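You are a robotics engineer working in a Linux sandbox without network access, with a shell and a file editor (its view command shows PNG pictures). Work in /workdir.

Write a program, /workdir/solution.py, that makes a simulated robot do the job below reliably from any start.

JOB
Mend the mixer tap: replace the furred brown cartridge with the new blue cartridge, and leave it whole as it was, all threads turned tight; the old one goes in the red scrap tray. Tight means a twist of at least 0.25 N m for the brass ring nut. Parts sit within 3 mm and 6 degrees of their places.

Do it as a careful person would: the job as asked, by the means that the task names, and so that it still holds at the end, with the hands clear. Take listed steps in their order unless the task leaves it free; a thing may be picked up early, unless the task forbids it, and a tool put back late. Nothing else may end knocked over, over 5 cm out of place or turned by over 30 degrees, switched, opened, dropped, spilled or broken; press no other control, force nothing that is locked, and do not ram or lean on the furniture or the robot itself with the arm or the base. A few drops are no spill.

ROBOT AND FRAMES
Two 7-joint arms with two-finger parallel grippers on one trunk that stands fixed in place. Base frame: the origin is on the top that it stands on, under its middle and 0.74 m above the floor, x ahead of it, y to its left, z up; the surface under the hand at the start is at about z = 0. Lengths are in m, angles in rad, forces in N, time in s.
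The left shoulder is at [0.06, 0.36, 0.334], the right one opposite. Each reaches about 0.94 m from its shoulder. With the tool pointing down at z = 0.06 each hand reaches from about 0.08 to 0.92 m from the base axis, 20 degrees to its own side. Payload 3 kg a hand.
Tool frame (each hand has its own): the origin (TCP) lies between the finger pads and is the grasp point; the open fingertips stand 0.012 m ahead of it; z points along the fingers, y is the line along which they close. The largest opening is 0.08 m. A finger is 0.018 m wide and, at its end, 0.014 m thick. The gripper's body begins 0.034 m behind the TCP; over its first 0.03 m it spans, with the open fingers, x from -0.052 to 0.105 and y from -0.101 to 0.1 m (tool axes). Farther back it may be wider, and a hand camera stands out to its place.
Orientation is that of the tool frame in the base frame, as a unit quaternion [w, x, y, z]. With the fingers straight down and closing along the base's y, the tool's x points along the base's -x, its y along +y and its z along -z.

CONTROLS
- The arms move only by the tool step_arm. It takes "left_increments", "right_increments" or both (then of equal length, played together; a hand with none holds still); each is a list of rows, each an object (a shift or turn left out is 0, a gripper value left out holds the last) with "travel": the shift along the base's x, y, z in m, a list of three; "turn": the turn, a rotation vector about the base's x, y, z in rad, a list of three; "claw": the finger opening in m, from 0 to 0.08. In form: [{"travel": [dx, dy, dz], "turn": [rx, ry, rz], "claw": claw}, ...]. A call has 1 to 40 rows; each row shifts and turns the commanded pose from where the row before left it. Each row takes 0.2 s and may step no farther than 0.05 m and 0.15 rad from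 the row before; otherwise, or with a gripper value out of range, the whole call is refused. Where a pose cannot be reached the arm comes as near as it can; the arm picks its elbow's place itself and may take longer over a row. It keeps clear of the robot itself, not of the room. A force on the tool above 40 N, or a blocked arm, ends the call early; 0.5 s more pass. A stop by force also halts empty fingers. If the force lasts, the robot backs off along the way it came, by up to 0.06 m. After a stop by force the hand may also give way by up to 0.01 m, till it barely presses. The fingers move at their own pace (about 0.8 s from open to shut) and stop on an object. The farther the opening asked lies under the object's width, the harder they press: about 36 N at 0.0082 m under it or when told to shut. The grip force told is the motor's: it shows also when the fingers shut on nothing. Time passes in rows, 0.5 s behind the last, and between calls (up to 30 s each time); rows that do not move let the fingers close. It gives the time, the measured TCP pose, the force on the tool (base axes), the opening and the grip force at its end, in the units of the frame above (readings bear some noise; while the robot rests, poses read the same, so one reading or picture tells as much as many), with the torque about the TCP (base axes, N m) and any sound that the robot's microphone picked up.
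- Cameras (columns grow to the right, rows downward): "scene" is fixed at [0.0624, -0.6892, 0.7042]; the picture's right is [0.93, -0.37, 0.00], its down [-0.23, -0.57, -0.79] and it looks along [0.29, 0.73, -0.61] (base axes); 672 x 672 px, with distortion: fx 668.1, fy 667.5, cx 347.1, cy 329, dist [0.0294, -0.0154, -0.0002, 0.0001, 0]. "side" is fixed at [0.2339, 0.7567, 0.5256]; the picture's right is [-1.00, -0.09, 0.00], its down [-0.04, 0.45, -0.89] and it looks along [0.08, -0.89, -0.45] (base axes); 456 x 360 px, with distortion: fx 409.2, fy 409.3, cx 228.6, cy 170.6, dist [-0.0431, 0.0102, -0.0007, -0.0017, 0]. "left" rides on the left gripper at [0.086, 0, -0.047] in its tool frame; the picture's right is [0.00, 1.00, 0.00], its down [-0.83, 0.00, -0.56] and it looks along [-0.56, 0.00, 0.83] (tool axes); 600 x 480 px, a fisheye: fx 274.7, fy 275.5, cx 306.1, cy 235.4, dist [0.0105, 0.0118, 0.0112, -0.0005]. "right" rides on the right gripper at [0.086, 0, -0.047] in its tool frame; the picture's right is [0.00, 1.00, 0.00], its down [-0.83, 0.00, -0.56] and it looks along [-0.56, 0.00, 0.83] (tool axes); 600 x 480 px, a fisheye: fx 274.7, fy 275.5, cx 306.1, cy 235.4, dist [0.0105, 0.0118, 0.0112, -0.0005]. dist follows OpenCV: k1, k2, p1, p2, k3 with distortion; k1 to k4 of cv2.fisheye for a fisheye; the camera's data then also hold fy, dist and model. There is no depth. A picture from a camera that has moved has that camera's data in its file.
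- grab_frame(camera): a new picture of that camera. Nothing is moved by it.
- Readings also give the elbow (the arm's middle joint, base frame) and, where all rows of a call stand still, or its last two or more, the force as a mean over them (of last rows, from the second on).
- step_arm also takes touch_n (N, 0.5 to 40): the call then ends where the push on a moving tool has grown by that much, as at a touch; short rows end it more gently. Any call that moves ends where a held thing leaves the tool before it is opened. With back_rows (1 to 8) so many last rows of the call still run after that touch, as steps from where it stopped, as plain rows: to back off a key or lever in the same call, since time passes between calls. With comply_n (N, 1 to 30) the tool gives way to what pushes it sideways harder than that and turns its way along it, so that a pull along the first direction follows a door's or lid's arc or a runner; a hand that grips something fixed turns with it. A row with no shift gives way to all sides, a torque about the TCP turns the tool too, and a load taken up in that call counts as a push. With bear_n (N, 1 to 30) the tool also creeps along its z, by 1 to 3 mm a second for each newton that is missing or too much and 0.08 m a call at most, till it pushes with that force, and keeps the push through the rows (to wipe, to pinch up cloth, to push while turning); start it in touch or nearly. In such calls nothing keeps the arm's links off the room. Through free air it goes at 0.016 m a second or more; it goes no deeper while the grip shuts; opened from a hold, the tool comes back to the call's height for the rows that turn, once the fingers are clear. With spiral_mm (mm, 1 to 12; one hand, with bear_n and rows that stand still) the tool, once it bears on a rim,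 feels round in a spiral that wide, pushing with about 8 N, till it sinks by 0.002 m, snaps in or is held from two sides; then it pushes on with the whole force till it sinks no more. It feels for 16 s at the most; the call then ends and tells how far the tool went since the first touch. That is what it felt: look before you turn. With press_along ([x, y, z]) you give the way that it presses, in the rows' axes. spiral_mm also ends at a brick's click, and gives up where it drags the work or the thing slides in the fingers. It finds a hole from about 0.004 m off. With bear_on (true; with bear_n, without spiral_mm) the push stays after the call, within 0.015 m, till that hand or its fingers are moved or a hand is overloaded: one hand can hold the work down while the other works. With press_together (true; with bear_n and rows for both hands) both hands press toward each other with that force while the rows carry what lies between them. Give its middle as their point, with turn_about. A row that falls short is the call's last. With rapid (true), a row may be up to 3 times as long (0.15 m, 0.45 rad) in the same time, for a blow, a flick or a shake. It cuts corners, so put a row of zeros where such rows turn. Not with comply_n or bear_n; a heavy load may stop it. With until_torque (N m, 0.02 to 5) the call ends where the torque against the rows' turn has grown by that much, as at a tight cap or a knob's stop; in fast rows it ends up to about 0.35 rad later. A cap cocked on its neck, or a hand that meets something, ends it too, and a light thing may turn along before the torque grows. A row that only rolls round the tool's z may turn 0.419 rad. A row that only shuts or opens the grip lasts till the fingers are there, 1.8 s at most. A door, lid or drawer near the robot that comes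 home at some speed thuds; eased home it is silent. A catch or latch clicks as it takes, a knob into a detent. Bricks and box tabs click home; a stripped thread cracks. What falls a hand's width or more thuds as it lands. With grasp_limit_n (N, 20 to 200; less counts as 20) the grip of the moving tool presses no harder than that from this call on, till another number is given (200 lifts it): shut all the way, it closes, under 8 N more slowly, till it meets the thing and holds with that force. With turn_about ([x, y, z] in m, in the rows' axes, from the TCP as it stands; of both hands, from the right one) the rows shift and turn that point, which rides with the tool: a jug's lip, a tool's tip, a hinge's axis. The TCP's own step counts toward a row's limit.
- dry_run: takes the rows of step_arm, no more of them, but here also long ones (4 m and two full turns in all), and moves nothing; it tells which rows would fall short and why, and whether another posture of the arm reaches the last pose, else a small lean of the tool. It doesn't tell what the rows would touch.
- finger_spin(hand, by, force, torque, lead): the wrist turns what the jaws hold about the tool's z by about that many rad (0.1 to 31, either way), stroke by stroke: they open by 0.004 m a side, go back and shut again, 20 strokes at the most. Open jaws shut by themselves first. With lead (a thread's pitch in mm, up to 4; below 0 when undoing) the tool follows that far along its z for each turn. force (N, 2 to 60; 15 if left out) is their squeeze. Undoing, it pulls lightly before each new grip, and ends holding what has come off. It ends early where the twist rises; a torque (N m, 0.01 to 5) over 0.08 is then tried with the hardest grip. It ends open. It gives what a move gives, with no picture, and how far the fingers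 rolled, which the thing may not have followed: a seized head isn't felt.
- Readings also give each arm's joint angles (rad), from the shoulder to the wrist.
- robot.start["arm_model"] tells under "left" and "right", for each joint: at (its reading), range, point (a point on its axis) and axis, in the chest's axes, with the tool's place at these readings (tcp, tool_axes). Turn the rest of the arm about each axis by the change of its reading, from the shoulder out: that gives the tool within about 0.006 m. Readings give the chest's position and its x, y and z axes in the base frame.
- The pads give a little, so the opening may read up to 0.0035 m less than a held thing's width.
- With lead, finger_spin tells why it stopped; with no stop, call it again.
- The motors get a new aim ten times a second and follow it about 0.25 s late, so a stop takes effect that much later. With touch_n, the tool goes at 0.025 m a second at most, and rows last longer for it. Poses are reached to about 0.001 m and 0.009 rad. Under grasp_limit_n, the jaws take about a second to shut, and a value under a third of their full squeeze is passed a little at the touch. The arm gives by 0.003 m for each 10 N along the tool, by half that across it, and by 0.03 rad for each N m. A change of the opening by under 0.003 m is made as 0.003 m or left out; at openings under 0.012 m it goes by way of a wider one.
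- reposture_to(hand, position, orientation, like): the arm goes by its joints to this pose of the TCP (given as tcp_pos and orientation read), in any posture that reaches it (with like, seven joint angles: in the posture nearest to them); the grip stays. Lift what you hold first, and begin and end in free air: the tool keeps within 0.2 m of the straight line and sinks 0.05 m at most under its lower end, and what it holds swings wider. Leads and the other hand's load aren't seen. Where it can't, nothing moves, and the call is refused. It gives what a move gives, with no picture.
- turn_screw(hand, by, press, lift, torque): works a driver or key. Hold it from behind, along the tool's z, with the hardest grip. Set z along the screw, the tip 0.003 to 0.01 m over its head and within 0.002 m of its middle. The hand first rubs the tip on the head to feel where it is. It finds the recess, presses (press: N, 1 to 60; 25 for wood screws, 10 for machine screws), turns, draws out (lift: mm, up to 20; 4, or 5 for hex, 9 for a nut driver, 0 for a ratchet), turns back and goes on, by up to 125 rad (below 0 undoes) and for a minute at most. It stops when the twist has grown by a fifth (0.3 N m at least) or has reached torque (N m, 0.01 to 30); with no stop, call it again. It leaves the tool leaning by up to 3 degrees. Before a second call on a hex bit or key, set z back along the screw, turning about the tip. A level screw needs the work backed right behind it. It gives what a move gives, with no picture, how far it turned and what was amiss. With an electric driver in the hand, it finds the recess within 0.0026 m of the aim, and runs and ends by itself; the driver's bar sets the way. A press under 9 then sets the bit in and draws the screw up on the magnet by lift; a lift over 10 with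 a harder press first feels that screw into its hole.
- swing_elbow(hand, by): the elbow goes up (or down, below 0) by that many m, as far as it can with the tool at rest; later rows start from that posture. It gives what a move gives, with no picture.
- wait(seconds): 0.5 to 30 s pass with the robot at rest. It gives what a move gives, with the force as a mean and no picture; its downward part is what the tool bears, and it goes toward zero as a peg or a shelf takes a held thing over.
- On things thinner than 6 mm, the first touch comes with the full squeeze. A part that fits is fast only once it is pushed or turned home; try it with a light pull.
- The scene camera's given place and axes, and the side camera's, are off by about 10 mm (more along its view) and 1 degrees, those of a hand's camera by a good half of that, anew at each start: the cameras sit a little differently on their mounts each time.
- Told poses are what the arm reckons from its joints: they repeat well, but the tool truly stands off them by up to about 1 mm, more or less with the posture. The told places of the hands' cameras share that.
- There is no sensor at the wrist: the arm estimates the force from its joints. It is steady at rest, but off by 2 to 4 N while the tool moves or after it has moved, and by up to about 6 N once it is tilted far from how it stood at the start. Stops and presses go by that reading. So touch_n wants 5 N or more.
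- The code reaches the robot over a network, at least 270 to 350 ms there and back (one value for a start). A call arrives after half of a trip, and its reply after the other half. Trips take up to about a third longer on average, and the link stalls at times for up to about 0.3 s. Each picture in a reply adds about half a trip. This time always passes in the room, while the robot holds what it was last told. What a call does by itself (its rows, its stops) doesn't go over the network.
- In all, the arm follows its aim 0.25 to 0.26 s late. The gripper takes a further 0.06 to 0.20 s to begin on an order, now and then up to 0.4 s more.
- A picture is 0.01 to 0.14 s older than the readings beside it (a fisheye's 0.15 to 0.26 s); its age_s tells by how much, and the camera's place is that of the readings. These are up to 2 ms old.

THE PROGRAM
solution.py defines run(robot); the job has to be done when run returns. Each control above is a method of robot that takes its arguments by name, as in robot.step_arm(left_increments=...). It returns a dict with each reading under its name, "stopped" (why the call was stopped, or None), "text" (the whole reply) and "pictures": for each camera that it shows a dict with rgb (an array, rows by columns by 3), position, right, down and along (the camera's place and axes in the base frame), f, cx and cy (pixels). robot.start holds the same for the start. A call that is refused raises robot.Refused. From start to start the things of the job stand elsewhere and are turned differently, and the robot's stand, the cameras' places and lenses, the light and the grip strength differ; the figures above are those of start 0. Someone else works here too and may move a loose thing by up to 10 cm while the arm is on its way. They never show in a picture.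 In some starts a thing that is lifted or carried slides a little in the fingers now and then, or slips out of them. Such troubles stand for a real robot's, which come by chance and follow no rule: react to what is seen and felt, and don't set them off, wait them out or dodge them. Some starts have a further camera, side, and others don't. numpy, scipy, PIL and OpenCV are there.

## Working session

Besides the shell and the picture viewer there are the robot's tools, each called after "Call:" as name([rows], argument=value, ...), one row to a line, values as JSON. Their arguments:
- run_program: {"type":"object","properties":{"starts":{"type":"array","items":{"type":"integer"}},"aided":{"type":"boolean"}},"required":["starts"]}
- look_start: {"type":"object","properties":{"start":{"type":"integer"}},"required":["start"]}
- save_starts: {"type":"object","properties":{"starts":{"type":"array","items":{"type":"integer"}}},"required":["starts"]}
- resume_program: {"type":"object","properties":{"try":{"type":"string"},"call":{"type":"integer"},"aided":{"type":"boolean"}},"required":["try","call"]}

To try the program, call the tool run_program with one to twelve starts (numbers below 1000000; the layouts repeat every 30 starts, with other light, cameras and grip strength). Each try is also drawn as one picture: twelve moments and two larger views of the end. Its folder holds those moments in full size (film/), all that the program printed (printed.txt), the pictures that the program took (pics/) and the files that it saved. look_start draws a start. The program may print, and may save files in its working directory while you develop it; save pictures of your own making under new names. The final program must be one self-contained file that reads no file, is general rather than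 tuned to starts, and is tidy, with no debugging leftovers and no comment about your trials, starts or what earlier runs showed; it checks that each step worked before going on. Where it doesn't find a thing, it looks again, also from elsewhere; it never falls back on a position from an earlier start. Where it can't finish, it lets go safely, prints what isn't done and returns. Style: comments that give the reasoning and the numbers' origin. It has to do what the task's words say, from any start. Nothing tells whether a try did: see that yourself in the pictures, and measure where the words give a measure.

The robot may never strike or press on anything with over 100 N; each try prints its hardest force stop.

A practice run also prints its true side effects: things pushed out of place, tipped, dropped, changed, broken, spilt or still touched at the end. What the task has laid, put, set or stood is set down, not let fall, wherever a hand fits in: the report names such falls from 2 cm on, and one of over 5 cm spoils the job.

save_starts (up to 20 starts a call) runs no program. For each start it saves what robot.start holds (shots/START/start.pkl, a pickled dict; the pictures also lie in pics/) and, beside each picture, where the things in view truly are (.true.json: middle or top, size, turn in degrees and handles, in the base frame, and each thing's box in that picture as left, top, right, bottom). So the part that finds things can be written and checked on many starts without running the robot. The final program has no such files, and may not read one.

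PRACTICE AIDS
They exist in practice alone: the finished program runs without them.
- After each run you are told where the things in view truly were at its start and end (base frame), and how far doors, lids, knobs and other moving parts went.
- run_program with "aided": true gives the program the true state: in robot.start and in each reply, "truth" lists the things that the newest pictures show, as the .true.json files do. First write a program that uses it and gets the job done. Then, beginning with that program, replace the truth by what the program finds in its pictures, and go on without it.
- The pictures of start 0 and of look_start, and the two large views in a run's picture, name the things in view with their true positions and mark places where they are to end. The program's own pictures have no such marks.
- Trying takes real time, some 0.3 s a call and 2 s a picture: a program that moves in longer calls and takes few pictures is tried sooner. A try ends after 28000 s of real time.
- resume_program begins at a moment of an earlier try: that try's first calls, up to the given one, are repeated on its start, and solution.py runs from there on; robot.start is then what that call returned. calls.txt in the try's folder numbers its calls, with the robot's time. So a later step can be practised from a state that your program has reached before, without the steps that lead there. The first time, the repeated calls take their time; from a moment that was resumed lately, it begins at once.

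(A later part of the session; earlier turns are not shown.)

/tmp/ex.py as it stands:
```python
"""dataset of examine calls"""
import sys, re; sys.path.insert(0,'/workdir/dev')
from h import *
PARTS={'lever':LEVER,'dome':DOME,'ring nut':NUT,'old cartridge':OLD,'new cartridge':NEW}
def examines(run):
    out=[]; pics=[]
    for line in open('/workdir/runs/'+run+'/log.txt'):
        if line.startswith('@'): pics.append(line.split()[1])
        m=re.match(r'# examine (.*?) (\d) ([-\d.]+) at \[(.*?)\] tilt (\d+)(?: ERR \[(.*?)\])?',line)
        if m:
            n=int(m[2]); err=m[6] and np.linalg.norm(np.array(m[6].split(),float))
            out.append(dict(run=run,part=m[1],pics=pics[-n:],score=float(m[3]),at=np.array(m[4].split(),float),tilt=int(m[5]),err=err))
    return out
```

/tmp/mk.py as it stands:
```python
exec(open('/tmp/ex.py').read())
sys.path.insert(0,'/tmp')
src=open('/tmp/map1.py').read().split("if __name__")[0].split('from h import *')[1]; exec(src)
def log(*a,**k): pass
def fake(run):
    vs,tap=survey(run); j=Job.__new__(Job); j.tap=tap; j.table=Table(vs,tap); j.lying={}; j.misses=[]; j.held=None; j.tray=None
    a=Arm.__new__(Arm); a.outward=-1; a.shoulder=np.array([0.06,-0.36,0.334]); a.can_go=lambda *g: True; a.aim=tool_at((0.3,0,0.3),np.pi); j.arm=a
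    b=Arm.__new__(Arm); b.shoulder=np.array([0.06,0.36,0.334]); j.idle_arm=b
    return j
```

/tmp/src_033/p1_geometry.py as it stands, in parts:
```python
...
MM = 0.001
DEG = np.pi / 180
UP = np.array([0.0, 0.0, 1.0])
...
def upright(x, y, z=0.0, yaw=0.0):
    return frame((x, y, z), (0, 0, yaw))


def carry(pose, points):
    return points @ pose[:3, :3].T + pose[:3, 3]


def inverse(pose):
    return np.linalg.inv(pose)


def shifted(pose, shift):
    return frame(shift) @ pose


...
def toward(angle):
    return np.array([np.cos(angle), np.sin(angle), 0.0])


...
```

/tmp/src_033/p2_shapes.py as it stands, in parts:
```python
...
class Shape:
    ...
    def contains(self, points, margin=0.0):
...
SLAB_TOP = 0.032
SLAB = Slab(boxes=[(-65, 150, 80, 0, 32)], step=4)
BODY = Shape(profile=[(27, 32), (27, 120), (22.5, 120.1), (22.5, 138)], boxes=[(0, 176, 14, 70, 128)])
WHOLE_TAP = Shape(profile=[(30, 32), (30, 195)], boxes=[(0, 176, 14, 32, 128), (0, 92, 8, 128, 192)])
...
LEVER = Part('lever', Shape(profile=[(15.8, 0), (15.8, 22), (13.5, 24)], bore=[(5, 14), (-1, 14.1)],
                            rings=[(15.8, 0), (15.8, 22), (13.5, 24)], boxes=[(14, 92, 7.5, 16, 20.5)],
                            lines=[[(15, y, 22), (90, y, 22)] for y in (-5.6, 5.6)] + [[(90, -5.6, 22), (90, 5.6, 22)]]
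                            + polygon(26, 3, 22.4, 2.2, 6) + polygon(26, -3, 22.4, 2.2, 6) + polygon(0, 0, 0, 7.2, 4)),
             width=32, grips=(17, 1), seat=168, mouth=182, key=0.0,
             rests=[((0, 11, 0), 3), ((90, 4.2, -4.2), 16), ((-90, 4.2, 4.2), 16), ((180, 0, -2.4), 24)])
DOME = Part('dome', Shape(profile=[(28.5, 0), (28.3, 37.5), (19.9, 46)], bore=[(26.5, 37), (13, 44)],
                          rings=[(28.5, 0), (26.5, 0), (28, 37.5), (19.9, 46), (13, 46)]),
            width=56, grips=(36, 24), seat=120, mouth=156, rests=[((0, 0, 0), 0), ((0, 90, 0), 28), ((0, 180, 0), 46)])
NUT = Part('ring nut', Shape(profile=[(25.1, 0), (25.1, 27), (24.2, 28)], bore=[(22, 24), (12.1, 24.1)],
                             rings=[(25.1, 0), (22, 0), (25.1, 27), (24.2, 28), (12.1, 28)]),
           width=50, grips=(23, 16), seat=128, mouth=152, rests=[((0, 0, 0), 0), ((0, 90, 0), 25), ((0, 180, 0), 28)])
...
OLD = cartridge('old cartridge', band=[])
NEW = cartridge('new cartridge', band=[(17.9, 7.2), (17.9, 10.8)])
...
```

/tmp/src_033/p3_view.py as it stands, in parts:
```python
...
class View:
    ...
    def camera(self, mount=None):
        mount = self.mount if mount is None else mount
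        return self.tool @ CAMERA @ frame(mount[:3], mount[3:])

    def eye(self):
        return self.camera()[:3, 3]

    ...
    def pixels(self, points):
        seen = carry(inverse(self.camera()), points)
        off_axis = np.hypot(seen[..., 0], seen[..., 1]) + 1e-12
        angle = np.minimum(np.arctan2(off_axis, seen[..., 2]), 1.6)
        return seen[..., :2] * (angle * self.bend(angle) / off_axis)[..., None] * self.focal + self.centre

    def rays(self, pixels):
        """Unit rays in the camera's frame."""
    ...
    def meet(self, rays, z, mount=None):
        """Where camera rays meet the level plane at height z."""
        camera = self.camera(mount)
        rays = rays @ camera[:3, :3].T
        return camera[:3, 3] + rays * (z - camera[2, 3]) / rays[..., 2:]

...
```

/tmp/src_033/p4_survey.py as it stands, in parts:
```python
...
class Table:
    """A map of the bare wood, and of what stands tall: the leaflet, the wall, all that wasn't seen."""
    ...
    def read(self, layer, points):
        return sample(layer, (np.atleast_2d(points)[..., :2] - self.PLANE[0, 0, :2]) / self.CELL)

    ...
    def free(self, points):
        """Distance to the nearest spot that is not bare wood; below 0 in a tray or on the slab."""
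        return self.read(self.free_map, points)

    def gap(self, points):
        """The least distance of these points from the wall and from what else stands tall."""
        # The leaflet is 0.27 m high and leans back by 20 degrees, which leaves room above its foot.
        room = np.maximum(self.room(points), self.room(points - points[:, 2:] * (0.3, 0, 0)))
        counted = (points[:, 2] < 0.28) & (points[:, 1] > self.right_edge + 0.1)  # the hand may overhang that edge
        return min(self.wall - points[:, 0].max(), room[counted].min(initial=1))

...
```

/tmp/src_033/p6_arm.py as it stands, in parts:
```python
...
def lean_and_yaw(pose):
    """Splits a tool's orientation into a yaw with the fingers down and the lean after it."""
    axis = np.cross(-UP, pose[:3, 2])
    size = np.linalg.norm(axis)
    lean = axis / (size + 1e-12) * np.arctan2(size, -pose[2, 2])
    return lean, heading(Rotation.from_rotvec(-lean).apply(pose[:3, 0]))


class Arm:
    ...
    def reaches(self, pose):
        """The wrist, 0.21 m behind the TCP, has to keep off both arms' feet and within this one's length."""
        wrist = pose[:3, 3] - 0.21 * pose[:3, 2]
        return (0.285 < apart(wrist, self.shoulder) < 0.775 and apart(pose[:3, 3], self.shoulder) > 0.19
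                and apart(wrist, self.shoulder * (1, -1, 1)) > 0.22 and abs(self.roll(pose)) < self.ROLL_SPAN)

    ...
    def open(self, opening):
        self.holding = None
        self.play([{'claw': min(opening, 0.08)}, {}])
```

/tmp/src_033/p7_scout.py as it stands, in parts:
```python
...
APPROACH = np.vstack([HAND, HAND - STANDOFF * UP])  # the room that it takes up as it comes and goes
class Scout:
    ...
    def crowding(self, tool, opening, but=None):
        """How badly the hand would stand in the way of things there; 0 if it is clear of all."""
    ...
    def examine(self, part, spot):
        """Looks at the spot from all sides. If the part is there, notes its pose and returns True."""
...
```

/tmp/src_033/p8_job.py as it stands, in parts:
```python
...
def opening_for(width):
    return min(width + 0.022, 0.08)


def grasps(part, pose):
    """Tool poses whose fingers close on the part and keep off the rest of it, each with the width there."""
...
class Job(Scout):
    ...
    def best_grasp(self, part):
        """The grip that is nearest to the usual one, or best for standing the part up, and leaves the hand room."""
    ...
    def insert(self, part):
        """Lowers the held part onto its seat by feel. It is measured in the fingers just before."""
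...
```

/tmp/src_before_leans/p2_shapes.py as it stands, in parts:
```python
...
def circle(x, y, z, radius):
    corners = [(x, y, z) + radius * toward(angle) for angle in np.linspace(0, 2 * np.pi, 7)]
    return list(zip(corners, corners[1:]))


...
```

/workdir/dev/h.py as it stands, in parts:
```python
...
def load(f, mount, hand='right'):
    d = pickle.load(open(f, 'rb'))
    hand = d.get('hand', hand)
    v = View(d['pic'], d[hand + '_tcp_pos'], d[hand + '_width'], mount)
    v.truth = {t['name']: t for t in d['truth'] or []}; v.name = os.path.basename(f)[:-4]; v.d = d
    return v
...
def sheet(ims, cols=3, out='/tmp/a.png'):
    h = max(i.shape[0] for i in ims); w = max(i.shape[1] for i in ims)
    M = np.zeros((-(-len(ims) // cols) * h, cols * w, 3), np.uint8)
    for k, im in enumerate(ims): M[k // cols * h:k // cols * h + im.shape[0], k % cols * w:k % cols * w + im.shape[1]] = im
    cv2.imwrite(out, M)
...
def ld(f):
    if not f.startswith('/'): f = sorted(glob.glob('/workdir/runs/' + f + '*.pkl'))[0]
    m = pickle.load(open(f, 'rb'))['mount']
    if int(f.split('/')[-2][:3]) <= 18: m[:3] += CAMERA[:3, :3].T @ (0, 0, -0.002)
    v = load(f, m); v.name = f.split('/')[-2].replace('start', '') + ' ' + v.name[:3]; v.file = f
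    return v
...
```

```bash
cd /workdir/dev; cat > /tmp/s2.py <<'EOF'
exec(open('/tmp/mk.py').read())
import h, time, collections
h.log=lambda *a,**k: print('   ',*a)
run,part='033_start96',LEVER
j=fake(run)
ex=[e for e in examines(run) if e['score']>0.25 and PARTS[e['part']] is part][-1]
views=[ld(run+'/'+p[:3]) for p in ex['pics']]
j.look_round=lambda spot: views
ok=j.examine(part,ex['at']); print(run,ok,'right edge',j.table.right_edge,'wall',j.table.wall)
pose=j.lying[part]; pickle.dump(pose,open('/tmp/p96.pkl','wb'))
for tool,w in grasps(part,pose):
    sw=carry(tool,APPROACH)
    print(w,tool[:3,3].round(3),'yaw %.0f tilt %.0f'%(lean_and_yaw(tool)[1]/DEG,np.arcsin(tool[2,0])/DEG),'reach',j.arm.reaches(tool),'gap %.3f'%j.table.gap(sw),'tap',WHOLE_TAP.contains(carry(inverse(j.tap),sw),3*MM).sum(),'crowd %.1f'%j.crowding(tool,opening_for(w),part)) if round(np.arcsin(tool[2,0])/DEG)%15==0 else 0
im=np.dstack([j.table.free_map>0,j.table.room_map>0,j.table.room_map>0]).astype(np.uint8)*200
im=cv2.resize(im,None,fx=3,fy=3,interpolation=0)
for p in carry(pose,part.points): cv2.circle(im,tuple(((p[:2]-Table.PLANE[0,0,:2])/Table.CELL*3).astype(int)),1,(0,0,255),-1)
cv2.imwrite('/tmp/a.png',im[::-1])
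EOF
python /tmp/s2.py
```

```text
    candidates lever [(0.11, [0.378, -0.107, 0.006]), (0.15, [0.367, -0.092, 0.013]), (0.1, [0.37, -0.098, 0.012]), (0.12, [0.373, -0.101, 0.008])]
    odd 0.15 0.26
    examine lever 3 0.26
033_start96 True right edge -0.6799999999999998 wall 0.6449999999999996
0.032 [ 0.399 -0.068  0.02 ] yaw -70 tilt 30 reach True gap -0.048 tap 40 crowd 12.9
0.032 [ 0.398 -0.067  0.019] yaw -70 tilt 45 reach True gap -0.046 tap 40 crowd 18.0
0.032 [ 0.398 -0.065  0.018] yaw -70 tilt 60 reach True gap -0.049 tap 32 crowd 23.2
0.032 [ 0.399 -0.068  0.02 ] yaw 110 tilt -30 reach False gap -0.050 tap 36 crowd 20.9
0.006 [ 0.37  -0.101  0.039] yaw -161 tilt -15 reach True gap 0.041 tap 58 crowd 8.0
0.006 [ 0.372 -0.1    0.033] yaw -161 tilt 0 reach True gap 0.024 tap 26 crowd 8.1
0.006 [ 0.372 -0.1    0.033] yaw -161 tilt 15 reach True gap -0.016 tap 4 crowd 10.0
0.006 [ 0.372 -0.1    0.033] yaw -161 tilt 30 reach True gap -0.064 tap 0 crowd 9.4
0.006 [ 0.372 -0.1    0.033] yaw -161 tilt 45 reach True gap -0.076 tap 0 crowd 12.3
0.006 [ 0.378 -0.098  0.037] yaw -161 tilt 60 reach True gap -0.097 tap 0 crowd 12.4
0.006 [ 0.372 -0.1    0.033] yaw 19 tilt -30 reach True gap -0.064 tap 1 crowd 15.8
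0.006 [ 0.372 -0.1    0.033] yaw 19 tilt -15 reach True gap -0.037 tap 4 crowd 11.1
0.006 [ 0.372 -0.1    0.033] yaw 19 tilt 0 reach True gap -0.026 tap 24 crowd 10.5
0.006 [ 0.37  -0.101  0.039] yaw 19 tilt 15 reach True gap -0.006 tap 49 crowd 9.6
0.006 [ 0.354 -0.106  0.041] yaw -161 tilt -30 reach True gap 0.075 tap 102 crowd 10.9
0.006 [ 0.354 -0.106  0.041] yaw -161 tilt -15 reach True gap 0.059 tap 86 crowd 8.0
0.006 [ 0.354 -0.106  0.041] yaw -161 tilt 0 reach True gap 0.045 tap 50 crowd 6.0
0.006 [ 0.354 -0.106  0.041] yaw -161 tilt 15 reach True gap 0.009 tap 18 crowd 8.8
0.006 [ 0.354 -0.106  0.041] yaw -161 tilt 30 reach True gap -0.054 tap 4 crowd 11.4
0.006 [ 0.358 -0.105  0.045] yaw -161 tilt 45 reach True gap -0.080 tap 0 crowd 8.2
0.006 [ 0.354 -0.106  0.041] yaw 19 tilt -30 reach True gap -0.054 tap 5 crowd 14.4
0.006 [ 0.354 -0.106  0.041] yaw 19 tilt -15 reach True gap -0.021 tap 20 crowd 10.3
0.006 [ 0.354 -0.106  0.041] yaw 19 tilt 0 reach True gap -0.009 tap 38 crowd 7.7
0.006 [ 0.354 -0.106  0.041] yaw 19 tilt 15 reach True gap 0.015 tap 73 crowd 8.5
0.006 [ 0.354 -0.106  0.041] yaw 19 tilt 30 reach True gap 0.040 tap 82 crowd 8.0
0.006 [ 0.354 -0.106  0.042] yaw 19 tilt 45 reach False gap 0.064 tap 97 crowd 8.0
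0.006 [ 0.354 -0.106  0.042] yaw 19 tilt 60 reach False gap 0.031 tap 96 crowd 12.3
0.006 [ 0.337 -0.112  0.049] yaw -161 tilt -30 reach False gap 0.095 tap 112 crowd 6.5
0.006 [ 0.337 -0.112  0.049] yaw -161 tilt -15 reach True gap 0.079 tap 98 crowd 4.0
0.006 [ 0.337 -0.112  0.049] yaw -161 tilt 0 reach True gap 0.065 tap 71 crowd 4.0
0.006 [ 0.337 -0.112  0.049] yaw -161 tilt 15 reach True gap 0.028 tap 40 crowd 4.0
0.006 [ 0.337 -0.112  0.049] yaw -161 tilt 30 reach True gap -0.036 tap 12 crowd 6.6
0.006 [ 0.337 -0.112  0.049] yaw 19 tilt -30 reach True gap -0.036 tap 16 crowd 7.1
0.006 [ 0.337 -0.112  0.049] yaw 19 tilt -15 reach True gap -0.001 tap 33 crowd 5.3
0.006 [ 0.337 -0.112  0.049] yaw 19 tilt 0 reach True gap 0.016 tap 58 crowd 4.5
0.006 [ 0.337 -0.112  0.049] yaw 19 tilt 15 reach True gap 0.035 tap 81 crowd 4.0
0.006 [ 0.337 -0.112  0.049] yaw 19 tilt 30 reach False gap 0.059 tap 90 crowd 4.0
0.006 [ 0.337 -0.112  0.049] yaw 19 tilt 45 reach False gap 0.050 tap 93 crowd 4.0
0.006 [ 0.337 -0.112  0.049] yaw 19 tilt 60 reach False gap 0.016 tap 95 crowd 8.0
```

View /tmp/a.png

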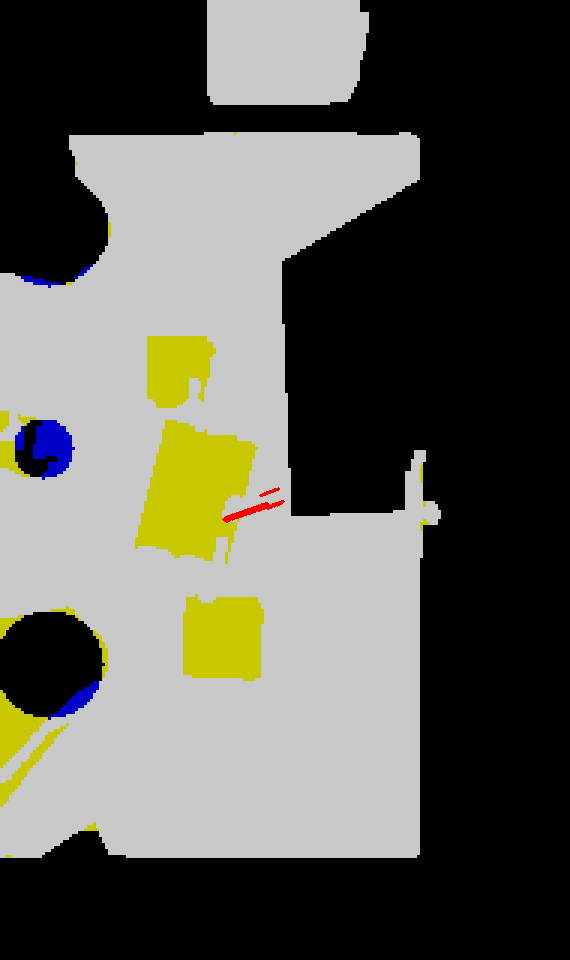

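View /workdir/start0/pics/000_scene.png

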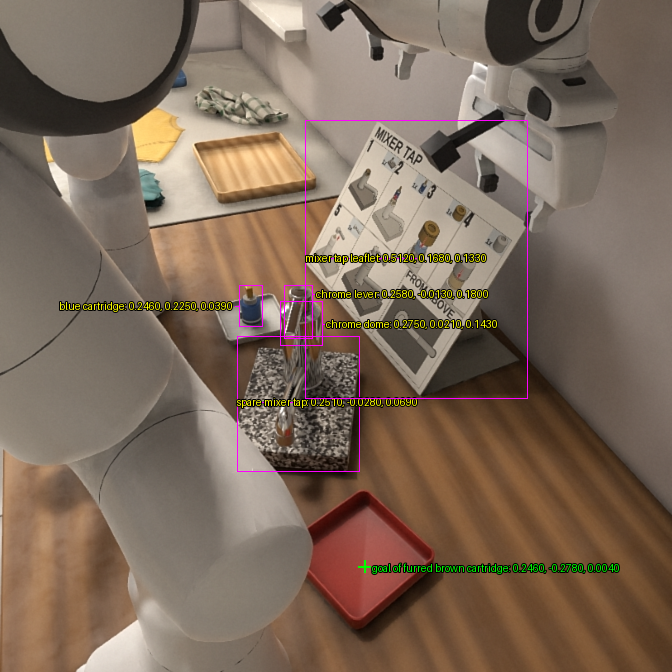

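View /workdir/start0/pics/000_side.png

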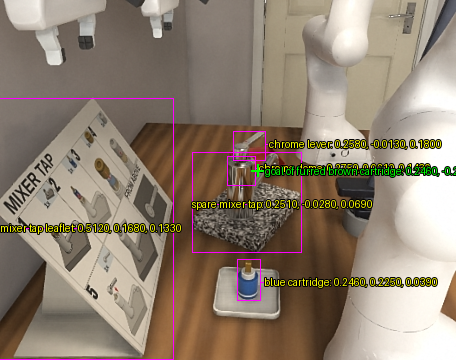

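```bash
cd /workdir/dev; python - <<'EOF'
from h import *
vs=[ld('033_start96/%03d'%k) for k in (0,1)]
print(vs[1].truth['mixer tap leaflet'])
import glob
best=[]
for f in sorted(glob.glob('/workdir/runs/032_start74/*.pkl')):
    d=pickle.load(open(f,'rb')); p=np.array(d['right_tcp_pos']); best.append((np.hypot(p[0]-0.05,p[1]),f))
best.sort(); print(best[:3])
vs+= [ld(f) for _,f in best[:2]]
ims=[]
for v in vs:
    im=np.clip(v.rgb*min(2.5,110/v.rgb.mean()),0,255).astype(np.uint8)[:,:,::-1].copy()
    ims.append(im)
sheet(ims,2)
EOF
```

```text
{'name': 'mixer tap leaflet', 'centre': [0.517, 0.1, 0.133], 'size': [0.42, 0.193, 0.265], 'yaw': -87.0, 'tilt': 0, 'foot_top_z': [0.0, 0.265]}
[(np.float64(0.14960213902214098), '/workdir/runs/032_start74/040_search-look_over_oldcartridge.pkl'), (np.float64(0.15048006512491946), '/workdir/runs/032_start74/030_search-look_over_oldcartridge.pkl'), (np.float64(0.15174429149065213), '/workdir/runs/032_start74/006_survey-measure_tap_.pkl')]
```

View /tmp/a.png

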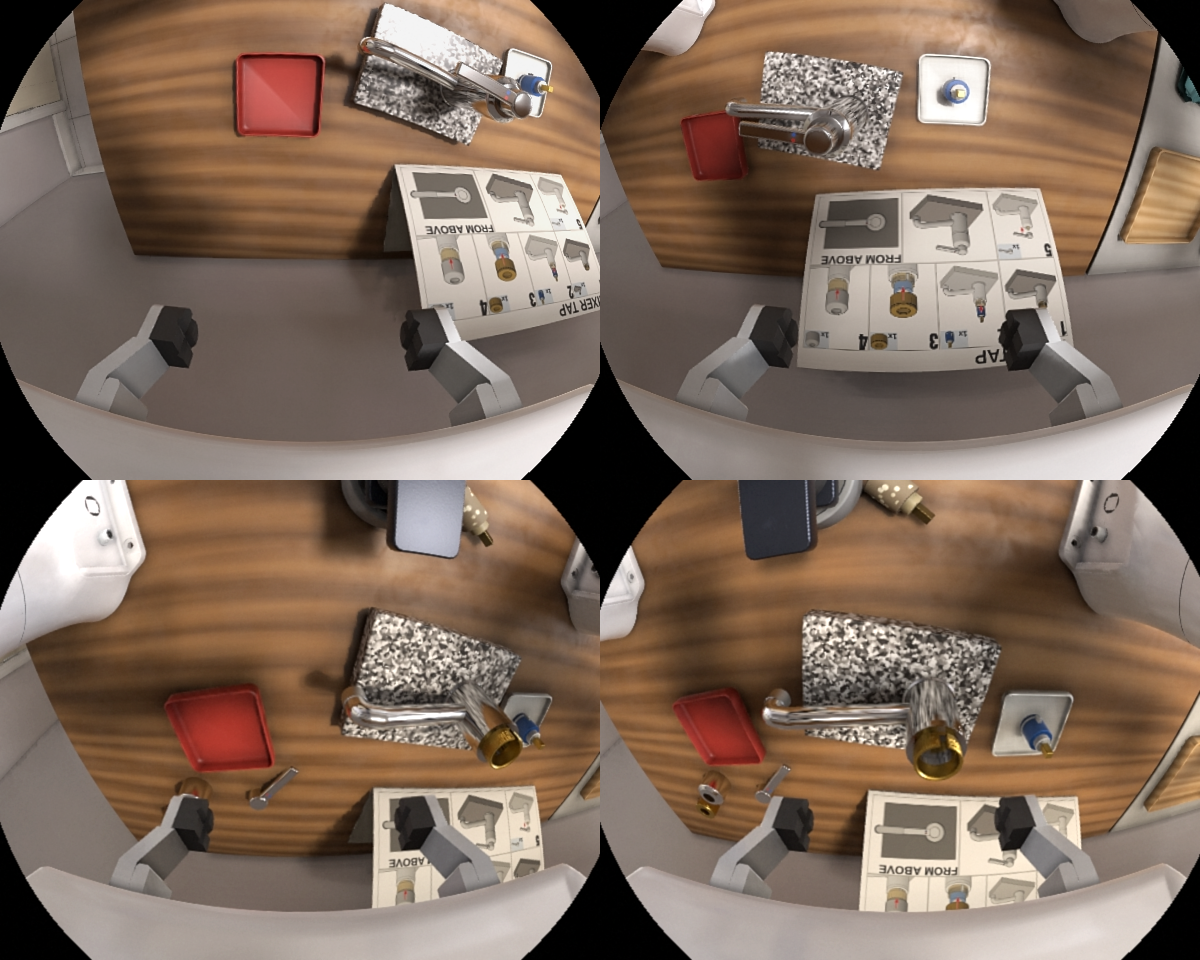

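```bash
cd /workdir/dev; sed -n 1,75p src/p3_view.py; python - <<'EOF'
from h import *
a,b=[ld('033_start96/%03d'%k) for k in (0,1)]
c,d=ld('032_start74/040'),ld('032_start74/030')
def tri(pairs):
    A=np.zeros((3,3)); B=np.zeros(3)
    for v,p in pairs:
        r=v.rays(np.array([p],float)); e=v.eye; q=v.meet(r,0.0)[0]; u=(q-e)/np.linalg.norm(q-e); M=np.eye(3)-np.outer(u,u); A+=M; B+=M@e
    return np.linalg.solve(A,B)
print('foot',tri([(a,(395,165)),(b,(215,195))]),'top',tri([(a,(422,340)),(b,(197,367))]))
print('head',tri([(c,(388,68)),(d,(145,76))]),tri([(c,(458,75)),(d,(215,72))]))
EOF
```

```text
# --------------------------------------------------------------------------------------------
# Pictures of a hand's camera
# --------------------------------------------------------------------------------------------

# The camera's nominal pose in the tool frame, as the robot's description gives it.
CAMERA = np.array([[0, -0.8265, -0.5630, 0.0858],
                   [1, 0, 0, 0],
                   [0, -0.5630, 0.8265, -0.0473],
                   [0, 0, 0, 1]])
# Brightness and two colour differences; colour counts double, as shadows hardly change it.
OPPONENT = np.array([[0.58, 0.58, 0.58], [1.41, 0, -1.41], [-0.82, 1.63, -0.82]], np.float32)


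def blur(image, sigma):
    return cv2.GaussianBlur(image, (0, 0), sigma)


def sample(image, pixels):
    """The image's values at an array of (column, row); zero outside it."""
    pixels = pixels.astype(np.float32)
    flat = pixels.reshape(-1, pixels.shape[-2], 2)
    values = cv2.remap(image, flat[..., 0], flat[..., 1], cv2.INTER_LINEAR)
    return values.reshape(pixels.shape[:-1] + image.shape[2:])


def tints(rgb):
    """Red over green and green over blue, as logarithms: they don't depend on the brightness."""
    logs = np.log(rgb + 4)
    return logs[..., :2] - logs[..., 1:]


class View:
    """One picture with its camera's pose. mount is the arm's own, shared correction of CAMERA."""

    def __init__(self, picture, tcp, opening, mount):
        self.rgb = picture['rgb'].astype(np.float32)
        self.focal = np.array([picture['f'], picture['fy']])
        self.centre = np.array([picture['cx'], picture['cy']])
        self.dist = np.array(picture['dist'], float)
        self.mount = mount
        axes = np.column_stack([picture['right'], picture['down'], picture['along']])
        self.tool = frame(tcp, Rotation.from_matrix(axes @ CAMERA[:3, :3].T).as_rotvec())
        self.clear = self.clear_of_hand(opening)
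        # Contrast relative to the brightness around, so that edges in shadow count alike.
        self.contrast = blur(self.rgb, 0.7) @ OPPONENT.T / (blur(self.rgb.mean(2), 10) + 25)[..., None]
        self.ridges = self.edge_field()
        self.tints = tints(blur(self.rgb, 1))

    def camera(self, mount=None):
        mount = self.mount if mount is None else mount
        return self.tool @ CAMERA @ frame(mount[:3], mount[3:])

    def eye(self):
        return self.camera()[:3, 3]

    def bend(self, angle):
        square, k = angle * angle, self.dist
        return 1 + square * (k[0] + square * (k[1] + square * (k[2] + square * k[3])))

    def pixels(self, points):
        seen = carry(inverse(self.camera()), points)
        off_axis = np.hypot(seen[..., 0], seen[..., 1]) + 1e-12
        angle = np.minimum(np.arctan2(off_axis, seen[..., 2]), 1.6)
        return seen[..., :2] * (angle * self.bend(angle) / off_axis)[..., None] * self.focal + self.centre

    def rays(self, pixels):
        """Unit rays in the camera's frame."""
        flat = (pixels - self.centre) / self.focal
        bent = np.hypot(flat[..., 0], flat[..., 1])[..., None] + 1e-12
        angle = bent
        for _ in range(10):
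            angle = bent / self.bend(angle)
        return np.concatenate([np.sin(angle) * flat / bent, np.cos(angle)], -1)

    def meet(self, rays, z, mount=None):Traceback (most recent call last):
  File "<stdin>", line 9, in <module>
  File "<stdin>", line 7, in tri
TypeError: unsupported operand type(s) for -: 'float' and 'method'
```

```bash
cd /workdir/dev; sed -n 75,210p src/p3_view.py; cat src/p5_find.py; cat > /tmp/tri.py <<'EOF'
import sys; sys.path.insert(0,'/workdir/dev')
from h import *
def tri(pairs):
    A=np.zeros((3,3)); B=np.zeros(3)
    for v,p in pairs:
        r=v.rays(np.array([p],float)); e=v.eye(); u=v.camera()[:3,:3]@r[0]; M=np.eye(3)-np.outer(u,u); A+=M; B+=M@e
    return np.linalg.solve(A,B)
if __name__=='__main__':
    a,b=[ld('033_start96/%03d'%k) for k in (0,1)]
    c,d=ld('032_start74/040'),ld('032_start74/030')
    print('foot',tri([(a,(395,165)),(b,(215,195))]),'top',tri([(a,(422,340)),(b,(197,367))]))
    print('head',tri([(c,(388,68)),(d,(145,76))]),tri([(c,(458,75)),(d,(215,72))]))
EOF
python /tmp/tri.py
```

```text
    def meet(self, rays, z, mount=None):
        """Where camera rays meet the level plane at height z."""
        camera = self.camera(mount)
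        rays = rays @ camera[:3, :3].T
        return camera[:3, 3] + rays * (z - camera[2, 3]) / rays[..., 2:]

    def clear_of_hand(self, opening):
        """1 where the picture shows the room: inside the lens's circle, off the palm and fingers."""
        rows, columns = self.rgb.shape[:2]
        rays = self.rays(grid(np.arange(columns * 1.0), np.arange(rows * 1.0), 0)[..., :2])
        in_tool = rays @ CAMERA[:3, :3].T
        # The lens shows 63 degrees round its axis; the palm begins 73 degrees from the fingers' way.
        clear = (rays[..., 2] > np.cos(63 * DEG)) & (-in_tool[..., 0] < np.tan(73 * DEG) * in_tool[..., 2])
        clear = clear.astype(np.float32)
        for side in (-1, 1):
            for y0, y1, z0, z1 in ((2, 18, -12, 15), (8, 26, -22, 0), (14, 34, -34, -14)):  # tip to root
                corners = np.array([(x, side * (opening / 2 / MM + y), z)
                                    for x in (-12, 12) for y in (y0, y1) for z in (z0, z1)]) * MM
                outline = cv2.convexHull(self.pixels(carry(self.tool, corners)).astype(np.int32))
                cv2.fillConvexPoly(clear, outline, 0)
        return clear

    def edge_field(self):
        """Per pixel (cos, sin) of twice the edge normal's angle, as long as the edge is distinct."""
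        dx = cv2.Sobel(self.contrast, -1, 1, 0, scale=0.125)
        dy = cv2.Sobel(self.contrast, -1, 0, 1, scale=0.125)
        field = np.dstack([(dx * dx - dy * dy).sum(2), (2 * dx * dy).sum(2)])
        field /= ((dx * dx + dy * dy).sum(2) + 0.04 ** 2)[..., None]
        # Taking off the wider mean removes the wood's grain and soft shadows, and keeps thin edges.
        return (blur(field, 0.8) - 0.7 * blur(field, 5)) * self.clear[..., None]

    def outline(self, shape, pose, behind=()):
        """The shape's visible edges: points in the base frame, their pixels and pixel normals.

        behind lists (shape, pose) of things that may stand in the way.
        """
        eye = self.eye()
        points, ways = shape.edges(carry(inverse(pose), eye))
        points, ways = carry(pose, points), ways @ pose[:3, :3].T
        for other, where in behind:
            back = inverse(where)
            shown = ~other.hides(carry(back, points), carry(back, eye))
            points, ways = points[shown], ways[shown]
        pixels = self.pixels(points)
        tangents = self.pixels(points + 0.1 * MM * ways) - pixels
        normals = tangents[:, ::-1] * (1, -1) / (np.linalg.norm(tangents, axis=1, keepdims=True) + 1e-12)
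        return points, pixels, normals

    def agreement(self, pixels, normals):
        """How well the picture's edges run as the normals say, point by point (1 at best)."""
        twice = np.stack([normals[:, 0] ** 2 - normals[:, 1] ** 2, 2 * normals[:, 0] * normals[:, 1]], -1)
        return (sample(self.ridges, pixels) * twice).sum(-1)


def weakest(agreement, normals, expected):
    """The mean agreement of the edges that run the way that agrees least.

    So a tray's or the leaflet's straight edge can't pass for a part. expected is the sum of
    n n' over the normals that should show; three more in each way keep a few points from deciding.
    """
    sizes, ways = np.linalg.eigh(expected + 3 * np.eye(2))
    x, y = (normals @ ways / np.sqrt(sizes)).T
    return (agreement @ (x * x + y * y) - np.hypot(agreement @ (x * x - y * y), agreement @ (2 * x * y))) / 2


def refine(views, shape, pose, freedom, axes=None, reach=5.0, behind=(), channels=None):
    """Moves a pose till the shape's edges lie on those of the pictures.

    freedom: how far it may be off, as three shifts and three turns in the axes given (the base's
    if none), about its own origin. reach: how far to look for edges, in pixels.
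    Returns the pose and the agreement of its edges.
    """
    axes = np.eye(3) if axes is None else axes
    freedom = np.array(freedom, float)
    moved = np.zeros(6)
    for width in (reach, reach / 2, 1.5, 1.5):
        offsets = np.arange(-2 * width, 2 * width + 0.1, 0.5)
        slopes, strengths = [], []
        for view in views:
            points, pixels, normals = view.outline(shape, pose, behind)
            shown = sample(view.clear, pixels) > 0.99 if len(points) else []
            if not np.any(shown):
                continue
            points, pixels, normals = points[shown], pixels[shown], normals[shown]
            motions = list(axes.T) + [np.cross(axis, points - pose[:3, 3]) for axis in axes.T]
            slopes.append(np.column_stack([((view.pixels(points + 1e-5 * motion) - pixels) * normals).sum(1)
                                           for motion in motions]) * freedom / 1e-5)
            across = pixels[:, None] + offsets[:, None] * normals[:, None]
            image = view.contrast if channels is None else channels(view)
            # The step across the edge, averaged along it: texture cancels, a true edge doesn't.
            step = sum(sign * sample(image, across + (0.5 * sign * normals + k * normals[:, ::-1] * (1, -1))[:, None])
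                       for sign in (-1, 1) for k in (-2, -1, 0, 1, 2)) / 5
            step = (step.reshape(len(points), len(offsets), -1) ** 2).sum(2)
            strengths.append((step / (step.max(1, keepdims=True) + 0.03 ** 2)) ** 2)
        if not slopes:
            return pose, 0.0
        slopes, strengths = np.vstack(slopes), np.vstack(strengths)
        change = np.zeros(6)
        for spread in np.geomspace(width, max(width / 2, 0.9), 8):
            pull = strengths * np.exp(-0.5 * ((offsets - (slopes @ change)[:, None]) / spread) ** 2)
            total = pull.sum(1) + 1e-9
            trust = total / (total + 1.0) / spread ** 2
            change = np.linalg.solve((slopes.T * trust) @ slopes + np.eye(6),
                                     (slopes.T * trust) @ (pull @ offsets / total) - moved)
        moved += change
        change *= freedom
        place = pose[:3, 3] + axes @ change[:3]
        pose = frame(turn=axes @ change[3:]) @ pose
        pose[:3, 3] = place
    return pose, rate(views, shape, pose, behind)


def rate(views, shape, pose, behind=()):
    """The agreement of the shape's edges at this pose; hidden ones count as half a miss."""
    total = 0.0
    for view in views:
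        _, pixels, normals = view.outline(shape, pose, behind)
        if len(pixels):
            every = view.outline(shape, pose)[2]
            expected = ((normals.T * sample(view.clear, pixels)) @ normals + every.T @ every) / 2
            total += weakest(view.agreement(pixels, normals), normals, expected)
    return total / len(views)


def scan(view, shape, pose, shifts, behind=()):
    """The agreement with the picture for the pose moved by each of these small shifts."""
    points, pixels, normals = view.outline(shape, pose, behind)
    if len(points) < 30:
        return np.zeros(len(shifts))
    slopes = np.stack([view.pixels(points + MM * axis) - pixels for axis in np.eye(3)]) / MM
    moved = pixels + (shifts @ slopes.reshape(3, -1)).reshape(len(shifts), -1, 2)
    return weakest(view.agreement(moved, normals), normals, normals.T @ normals + 5 * np.eye(2))


# --------------------------------------------------------------------------------------------
# Finding the parts
# --------------------------------------------------------------------------------------------

TILE = 0.06  # over this distance a part's outline only shifts in the picture


def spread(*spans):
    """All sums of steps; each span is (a direction, from, to, step), the last three in mm."""
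    shifts = np.zeros((1, 3))
    for way, low, high, step in spans:
        steps = np.arange(low, high + step / 2, step)[:, None] * MM * np.array(way)
        shifts = (shifts[:, None] + steps).reshape(-1, 3)
    return shifts


def level_spread(reach, step):
    return spread(((1, 0, 0), -reach, reach, step), ((0, 1, 0), -reach, reach, step))


def best_guesses(view, part, trials, behind, count):
    """The best few of the trials, each a pose and the shifts to try on it."""
    found = []
    for pose, shifts in trials:
        scores = scan(view, part.shape, pose, shifts, behind)
        found.append((scores.max(), frame(shifts[scores.argmax()]) @ pose))
    return [pose for _, pose in sorted(found, key=lambda guess: -guess[0])[:count]]


def best_fit(views, part, guesses, freedom, axes=None, behind=()):
    """The best of the guesses once each is refined, and its agreement."""
    fits = [refine(views, part.shape, guess, freedom, axes, reach=3, behind=behind) for guess in guesses]
    return max(fits, key=lambda fit: fit[1], default=(None, 0.0))


def looks_round(part, pose):
    return abs(pose[2, 2]) > 0.99 and part.key is None


def all_round(part, rests):
    """These rests in all the turns about the vertical that look different."""
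    yaws = np.arange(0, 360, 5 if part is LEVER else 10) * DEG
    return [upright(0, 0, 0, yaw) @ rest for rest in rests for yaw in yaws[:1 if looks_round(part, rest) else None]]


def resting_trials(part, rests, around, reach, tap, allowed):
    """Every way to lie in these rests, on the table or the slab, where allowed(points) holds."""
    shifts = level_spread(TILE / MM / 2, 2)
    tiles = np.arange(-round(reach / TILE), round(reach / TILE) + 1) * TILE
    for tile in grid(around[0] + tiles, around[1] + tiles, 0).reshape(-1, 3):
        on_slab = SLAB.contains(carry(inverse(tap), tile + shifts + 0.01 * UP))
        free = allowed(tile + shifts)
        for height, where in ((0.0, free & ~on_slab), (SLAB_TOP, free & on_slab)):
            for pose in all_round(part, rests) if where.any() else ():
                yield shifted(pose, tile + height * UP - carry(pose, part.middle) * (1, 1, 0)), shifts[where]


def seated_trials(part, tap):
    """Every way to sit on the tap: home, part of the way in, or cocked on its mouth."""
    shifts = spread(((1, 0, 0), -6, 6, 2), ((0, 1, 0), -6, 6, 2), (UP, 0, (part.mouth - part.seat) / MM + 4, 2))
    leans = [np.zeros(3)] + [12 * DEG * toward(way) for way in np.arange(0, 360, 60) * DEG]
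    for yaw in [0.0] if part.key is None else np.arange(0, 360, 6) * DEG:
        for lean in leans:
            yield tap @ frame(part.seat * UP, lean) @ upright(0, 0, 0, yaw), shifts


def tumbled_trials(part, tap):
    """Every way to lie across the tap's mouth (at 0.138 m) or to hang from its stem (0.182 m)."""
    shifts = level_spread(24, 2)
    poses = [] if part is LEVER else all_round(part, part.rests + part.leans)  # the lever can't balance there
    for pose, height in itertools.product(poses, np.arange(0.145, 0.2, 0.01)):
        yield shifted(pose, tap[:3, 3] + height * UP - carry(pose, part.middle)), shifts


def at_best_distance(views, view, part, pose, behind):
    """One view tells the direction to a part; the others tell how far along that line it is."""
    ray = carry(pose, part.middle) - view.eye()
    shifts = spread((ray / np.linalg.norm(ray), -14, 14, 1))
    return shifted(pose, shifts[sum(scan(other, part.shape, pose, shifts, behind) for other in views).argmax()])


def find_near(view, part, pose, behind, drag=8):
    """Pose and agreement of a part that is thought to rest at this pose, within drag mm."""
    middle = carry(pose, part.middle)
    yaws = (0,) if looks_round(part, pose) else (-8, -4, 0, 4, 8)
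    trials = [(turned(pose, yaw * DEG * UP, middle), level_spread(drag, 1)) for yaw in yaws]
    freedom = (3 * MM, 3 * MM, 0, 0, 0, 0.05 * (len(yaws) > 1))  # one view tells height and lean too poorly
    return best_fit([view], part, best_guesses(view, part, trials, behind, 2), freedom, behind=behind)


def find_held(view, part, held):
    """Pose (tool frame) and agreement of a held part. It can slide and turn only between the pads."""
    x, y, z = view.tool[:3, :3].T
    pose, freedom = view.tool @ held, (2 * MM, 1 * MM, 2 * MM, 0.015, 0.04, 0.04)
    trials = [(turned(pose @ upright(0, 0, 0, yaw * DEG), pitch * DEG * y, view.tool[:3, 3]),
               spread((x, -8, 8, 1), (z, -6, 10, 1)))
              for pitch in range(-18, 19, 3) for yaw in ((0,) if part.key is None else (-12, -6, 0, 6, 12))]
    same = best_fit([view], part, [pose], freedom, view.tool[:3, :3])
    slid = best_fit([view], part, best_guesses(view, part, trials, (), 4), freedom, view.tool[:3, :3])
    pose, agreement = slid if slid[1] > 1.08 * same[1] else same  # a slide has to be plain to see
    return inverse(view.tool) @ pose, agreement


def blueness(view, points, grey):
    """Blue over red as a logarithm, against the grey stone's: about 1 on the new cartridge."""
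    pixels = view.pixels(points)
    return (grey.sum() - sample(view.tints.sum(2), pixels)) * sample(view.clear, pixels)


def right_colour(views, part, pose, grey):
    """The two cartridges differ only in colour: the blue one reads 0.3 and more, the brown -0.2."""
    blue = max(np.percentile(blueness(view, carry(pose, 0.7 * part.points), grey), 70) for view in views)
    return (blue > 0.2) == (part is NEW) or part not in (OLD, NEW)


def lug_shows(views, pose):
    """The agreement of the lug's edges: about 0.4 if it is there, 0 if not, None if no view faces it."""
    facing = [view for view in views if abs(heading(carry(inverse(pose), view.eye()))) < 50 * DEG]
    return max((view.agreement(*view.outline(LUG, pose @ upright(0, 0, 0, yaw))[1:]).mean()
                for view in facing for yaw in np.arange(-6, 7, 2) * DEG), default=None)


def blue_spots(view, grey):
    """Middles of the deep blue patches, largest first, if they were at the cartridge's height."""
    plane = grid(np.arange(0.05, 0.8, 2 * MM), np.arange(-0.7, 0.6, 2 * MM), 0.03)
    blue = (blueness(view, plane, grey) > 0.6).astype(np.uint8)
    _, _, stats, middles = cv2.connectedComponentsWithStats(cv2.dilate(blue, np.ones((5, 5))))
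    areas = stats[:, cv2.CC_STAT_AREA] * (2 * MM) ** 2
    return [plane[0, 0] + 2 * MM * np.array([*middles[i], 0]) for i in np.argsort(-areas) if 7e-4 < areas[i] < 6e-3]


foot [ 0.4254 -0.1168  0.0065] top [ 0.5784 -0.1141  0.2559]
head [ 0.0711 -0.0288  0.1019] [0.0725 0.0282 0.1017]
```

```bash
cd /workdir/dev; cat /tmp/map1.py | head -20; cat > /tmp/b1.py <<'EOF'
"""offline benchmark: random resting poses near the tap; is there a safe grip?"""
exec(open('/tmp/mk.py').read())
import h, time, collections
h.log=lambda *a,**k: None
RUNS=['033_start%d'%k for k in (92,95,96,98,100,101,103)]+['032_start74']
def samples(j,run,rng,n):
    out=[]
    tr=ld(run+'/001').truth['mixer tap leaflet']; L=upright(*tr['centre'][:2],0,tr['yaw']*DEG+np.pi/2)
    for part in (LEVER,DOME,NUT,OLD):
        k=0
        while k<n:
            r=min(rng.gamma(2.5,0.055),0.45); p=j.tap[:3,3]*(1,1,0)+r*toward(rng.uniform(0,7))+(0,-0.04,0)
            rest=part.rests[rng.integers(len(part.rests))] if part is not OLD else part.rests[1]
            pose=upright(0,0,0,rng.uniform(0,7))@rest; pose=shifted(pose,p-carry(pose,part.middle)*(1,1,0))
            pts=carry(pose,part.points); on=SLAB.contains(carry(inverse(j.tap),pts*(1,1,0)+0.01*UP))
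            if on.all() or on.mean()>0.8: pose=shifted(pose,SLAB_TOP*UP); pts=carry(pose,part.points)
            elif on.any(): continue
            else:
                f=j.table.free(pts)
                if f.min()<0 and f.max()>-0.008: continue
            if BODY.contains(carry(inverse(j.tap),pts)).any(): continue
            q=carry(inverse(L),pts)
            if ((abs(q[:,1])<0.21)&(q[:,0]>-0.097)).any(): continue
            if pts[:,0].max()>j.table.wall or p[0]<0 or min(np.hypot(p[0],p[1]),np.hypot(p[0]-0.03,abs(p[1])-0.36)-0.03)<0.085: continue
            out.append((part,pose)); k+=1
    return out
if __name__=='__main__':
    res=[]; t0=time.time()
    for run in RUNS[int(sys.argv[1])::2]:
        j=fake(run); rng=np.random.default_rng(int(run[-2:]))
        for part,pose in samples(j,run,rng,12):
            order=[LEVER,DOME,NUT,OLD]
            j.lying={p:upright(0.5,-0.5,0,0) for p in order[:order.index(part)]+[NEW]}; j.lying[part]=pose
            try:
                g=j.best_grasp(part); tool,w=g[0],g[1] if np.isscalar(g[1]) else g[1][0]; c=j.crowding(tool,opening_for(w),part)
            except Trouble: c=99; w=0
            res.append((run,part.name,carry(pose,part.middle).round(3),round(np.arccos(pose[2,2])/DEG),c,w,carry(inverse(j.tap),carry(pose,part.middle)).round(3),pose))
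    pickle.dump(res,open('/tmp/b1_%s.pkl'%sys.argv[1],'wb')); print('time',time.time()-t0)
EOF
cat > /tmp/b1.sh <<'EOF'
python /tmp/b1.py 0 & python /tmp/b1.py 1; wait
python - <<EOF2
import pickle,numpy as np
R=sum((pickle.load(open('/tmp/b1_%d.pkl'%k,'rb')) for k in (0,1)),[])
for n in ('lever','dome','ring nut','old cartridge'):
    c=np.array([r[4] for r in R if r[1]==n]); print(n,len(c),'none',(c==99).sum(),'crowd>=3',((c>=3)&(c<99)).sum(),'clear',(c<3).sum())
if '$1':
  for r in R:
    if r[4]>=float('$1' or 0): print(r[0][-3:],*r[1:4],round(r[4],1),r[5],r[6][:2])
EOF2
EOF
sh /tmp/b1.sh
```

```text
import sys; sys.path.insert(0,'/workdir/dev')
from h import *
def survey(r):
    fs=sorted(glob.glob('/workdir/runs/'+r+'/00*survey*.pkl'))
    m=pickle.load(open(sorted(glob.glob('/workdir/runs/'+r+'/0*.pkl'))[-1],'rb'))['mount']
    vs=[load(f,m) for f in fs]
    l=[x for x in open('/workdir/runs/'+r+'/log.txt') if x.startswith('# tap')][-1].replace('[',' ').replace(']',' ').split()
    tap=upright(float(l[2]),float(l[3]),0,float(l[4])*DEG)
    return vs,tap
if __name__=='__main__':
  ims=[]
  for r in sys.argv[1:]:
    vs,tap=survey(r); T=Table(vs,tap)
    im=np.zeros(T.room_map.shape+(3,),np.uint8)+90
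    im[T.free_map>0]=(90,150,200); im[T.room_map<0]=(30,30,30)
    def px(p): return tuple(((np.array(p[:2])-T.PLANE[0,0,:2])/T.CELL).astype(int))
    cv2.circle(im,px(tap[:3,3]),5,(255,255,255),1)
    tr={}
    for v in vs: tr.update(v.truth)
    t=tr.get('mixer tap leaflet')/tmp/b1.py:37: RuntimeWarning: invalid value encountered in arccos
  res.append((run,part.name,carry(pose,part.middle).round(3),round(np.arccos(pose[2,2])/DEG),c,w,carry(inverse(j.tap),carry(pose,part.middle)).round(3),pose))
Traceback (most recent call last):
  File "/tmp/b1.py", line 37, in <module>
    res.append((run,part.name,carry(pose,part.middle).round(3),round(np.arccos(pose[2,2])/DEG),c,w,carry(inverse(j.tap),carry(pose,part.middle)).round(3),pose))
                                                               ~~~~~^^^^^^^^^^^^^^^^^^^^^^^^^^
ValueError: cannot convert float NaN to integer
Traceback (most recent call last):
  File "/tmp/b1.py", line 31, in <module>
    for part,pose in samples(j,run,rng,12):
                     ~~~~~~~^^^^^^^^^^^^^^
  File "/tmp/b1.py", line 8, in samples
    tr=ld(run+'/001').truth['mixer tap leaflet']; L=upright(*tr['centre'][:2],0,tr['yaw']*DEG+np.pi/2)
       ~~~~~~~~~~~~~~~~~~~~^^^^^^^^^^^^^^^^^^^^^
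KeyError: 'mixer tap leaflet'
Traceback (most recent call last):
  File "<stdin>", line 2, in <module>
  File "<stdin>", line 2, in <genexpr>
FileNotFoundError: [Errno 2] No such file or directory: '/tmp/b1_0.pkl'
```

```bash
cd /workdir/dev; python - <<'EOF'
s=open('/tmp/b1.py').read()
s=s.replace("tr=ld(run+'/001').truth['mixer tap leaflet']","tr=next(t for t in (ld(run+'/%03d'%k).truth.get('mixer tap leaflet') for k in range(13)) if t)")
s=s.replace("np.arccos(pose[2,2])","np.arccos(np.clip(pose[2,2],-1,1))")
open('/tmp/b1.py','w').write(s)
EOF
sh /tmp/b1.sh
```

```text
time 116.4181342124939
time 116.71306133270264
lever 96 none 51 crowd>=3 5 clear 40
dome 96 none 24 crowd>=3 2 clear 70
ring nut 96 none 41 crowd>=3 6 clear 49
old cartridge 96 none 53 crowd>=3 12 clear 31
```

```bash
cd /workdir/dev; cat ed.py; cat src/p1_geometry.py | sed -n 1,70p; python - <<'EOF'
from h import *
import glob
c,d=ld('032_start74/040'),ld('032_start74/030')
ims=[]
for v in (c,d):
    im=np.clip(v.rgb*min(2.5,110/v.rgb.mean()),0,255).astype(np.uint8)[:,:,::-1].copy()
    im=cv2.resize(im[:200],None,fx=2,fy=2)
    for r,z,col in ((0.05,0.0,(0,255,0)),(0.06,0.0,(255,255,0))):
        for a in np.arange(0,360,6)*DEG:
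            p=v.pixels(np.array([[r*np.cos(a),r*np.sin(a),z]]))[0]*2; cv2.circle(im,tuple(p.astype(int)),1,col,-1)
    ims.append(im)
sheet(ims,1)
EOF
```

```text
def sub(f, a, b, n=1):
    f = __import__('glob').glob('/workdir/dev/src/' + f + '*')[0]
    s = open(f).read(); assert s.count(a) >= 1, (f, a)
    assert n == 0 or s.count(a) == 1, ('many', f, a)
    open(f, 'w').write(s.replace(a, b))
import contextlib
import itertools

import cv2
import numpy as np
from scipy.optimize import least_squares
from scipy.spatial.transform import Rotation

MM = 0.001
DEG = np.pi / 180
UP = np.array([0.0, 0.0, 1.0])


# --------------------------------------------------------------------------------------------
# Frames. A pose is a 4 x 4 matrix; lengths are in m and angles in rad unless MM or DEG says so.
# --------------------------------------------------------------------------------------------

def frame(place=(0, 0, 0), turn=(0, 0, 0)):
    pose = np.eye(4)
    pose[:3, :3] = Rotation.from_rotvec(turn).as_matrix()
    pose[:3, 3] = place
    return pose


def upright(x, y, z=0.0, yaw=0.0):
    return frame((x, y, z), (0, 0, yaw))


def carry(pose, points):
    return points @ pose[:3, :3].T + pose[:3, 3]


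def inverse(pose):
    return np.linalg.inv(pose)


def shifted(pose, shift):
    return frame(shift) @ pose


def turned(pose, turn, about):
    """The pose after a turn (base axes) about a point."""
    return frame(about, turn) @ frame(-about) @ pose


def heading(vector):
    return float(np.arctan2(vector[1], vector[0]))


def toward(angle):
    return np.array([np.cos(angle), np.sin(angle), 0.0])


def wrap(angle):
    return (angle + np.pi) % (2 * np.pi) - np.pi


def apart(a, b):
    """Distance of two points as seen from above."""
    return float(np.hypot(a[0] - b[0], a[1] - b[1]))


def grid(xs, ys, z):
    x, y = np.meshgrid(xs, ys)
    return np.stack([x, y, np.full_like(x, z)], -1)
```

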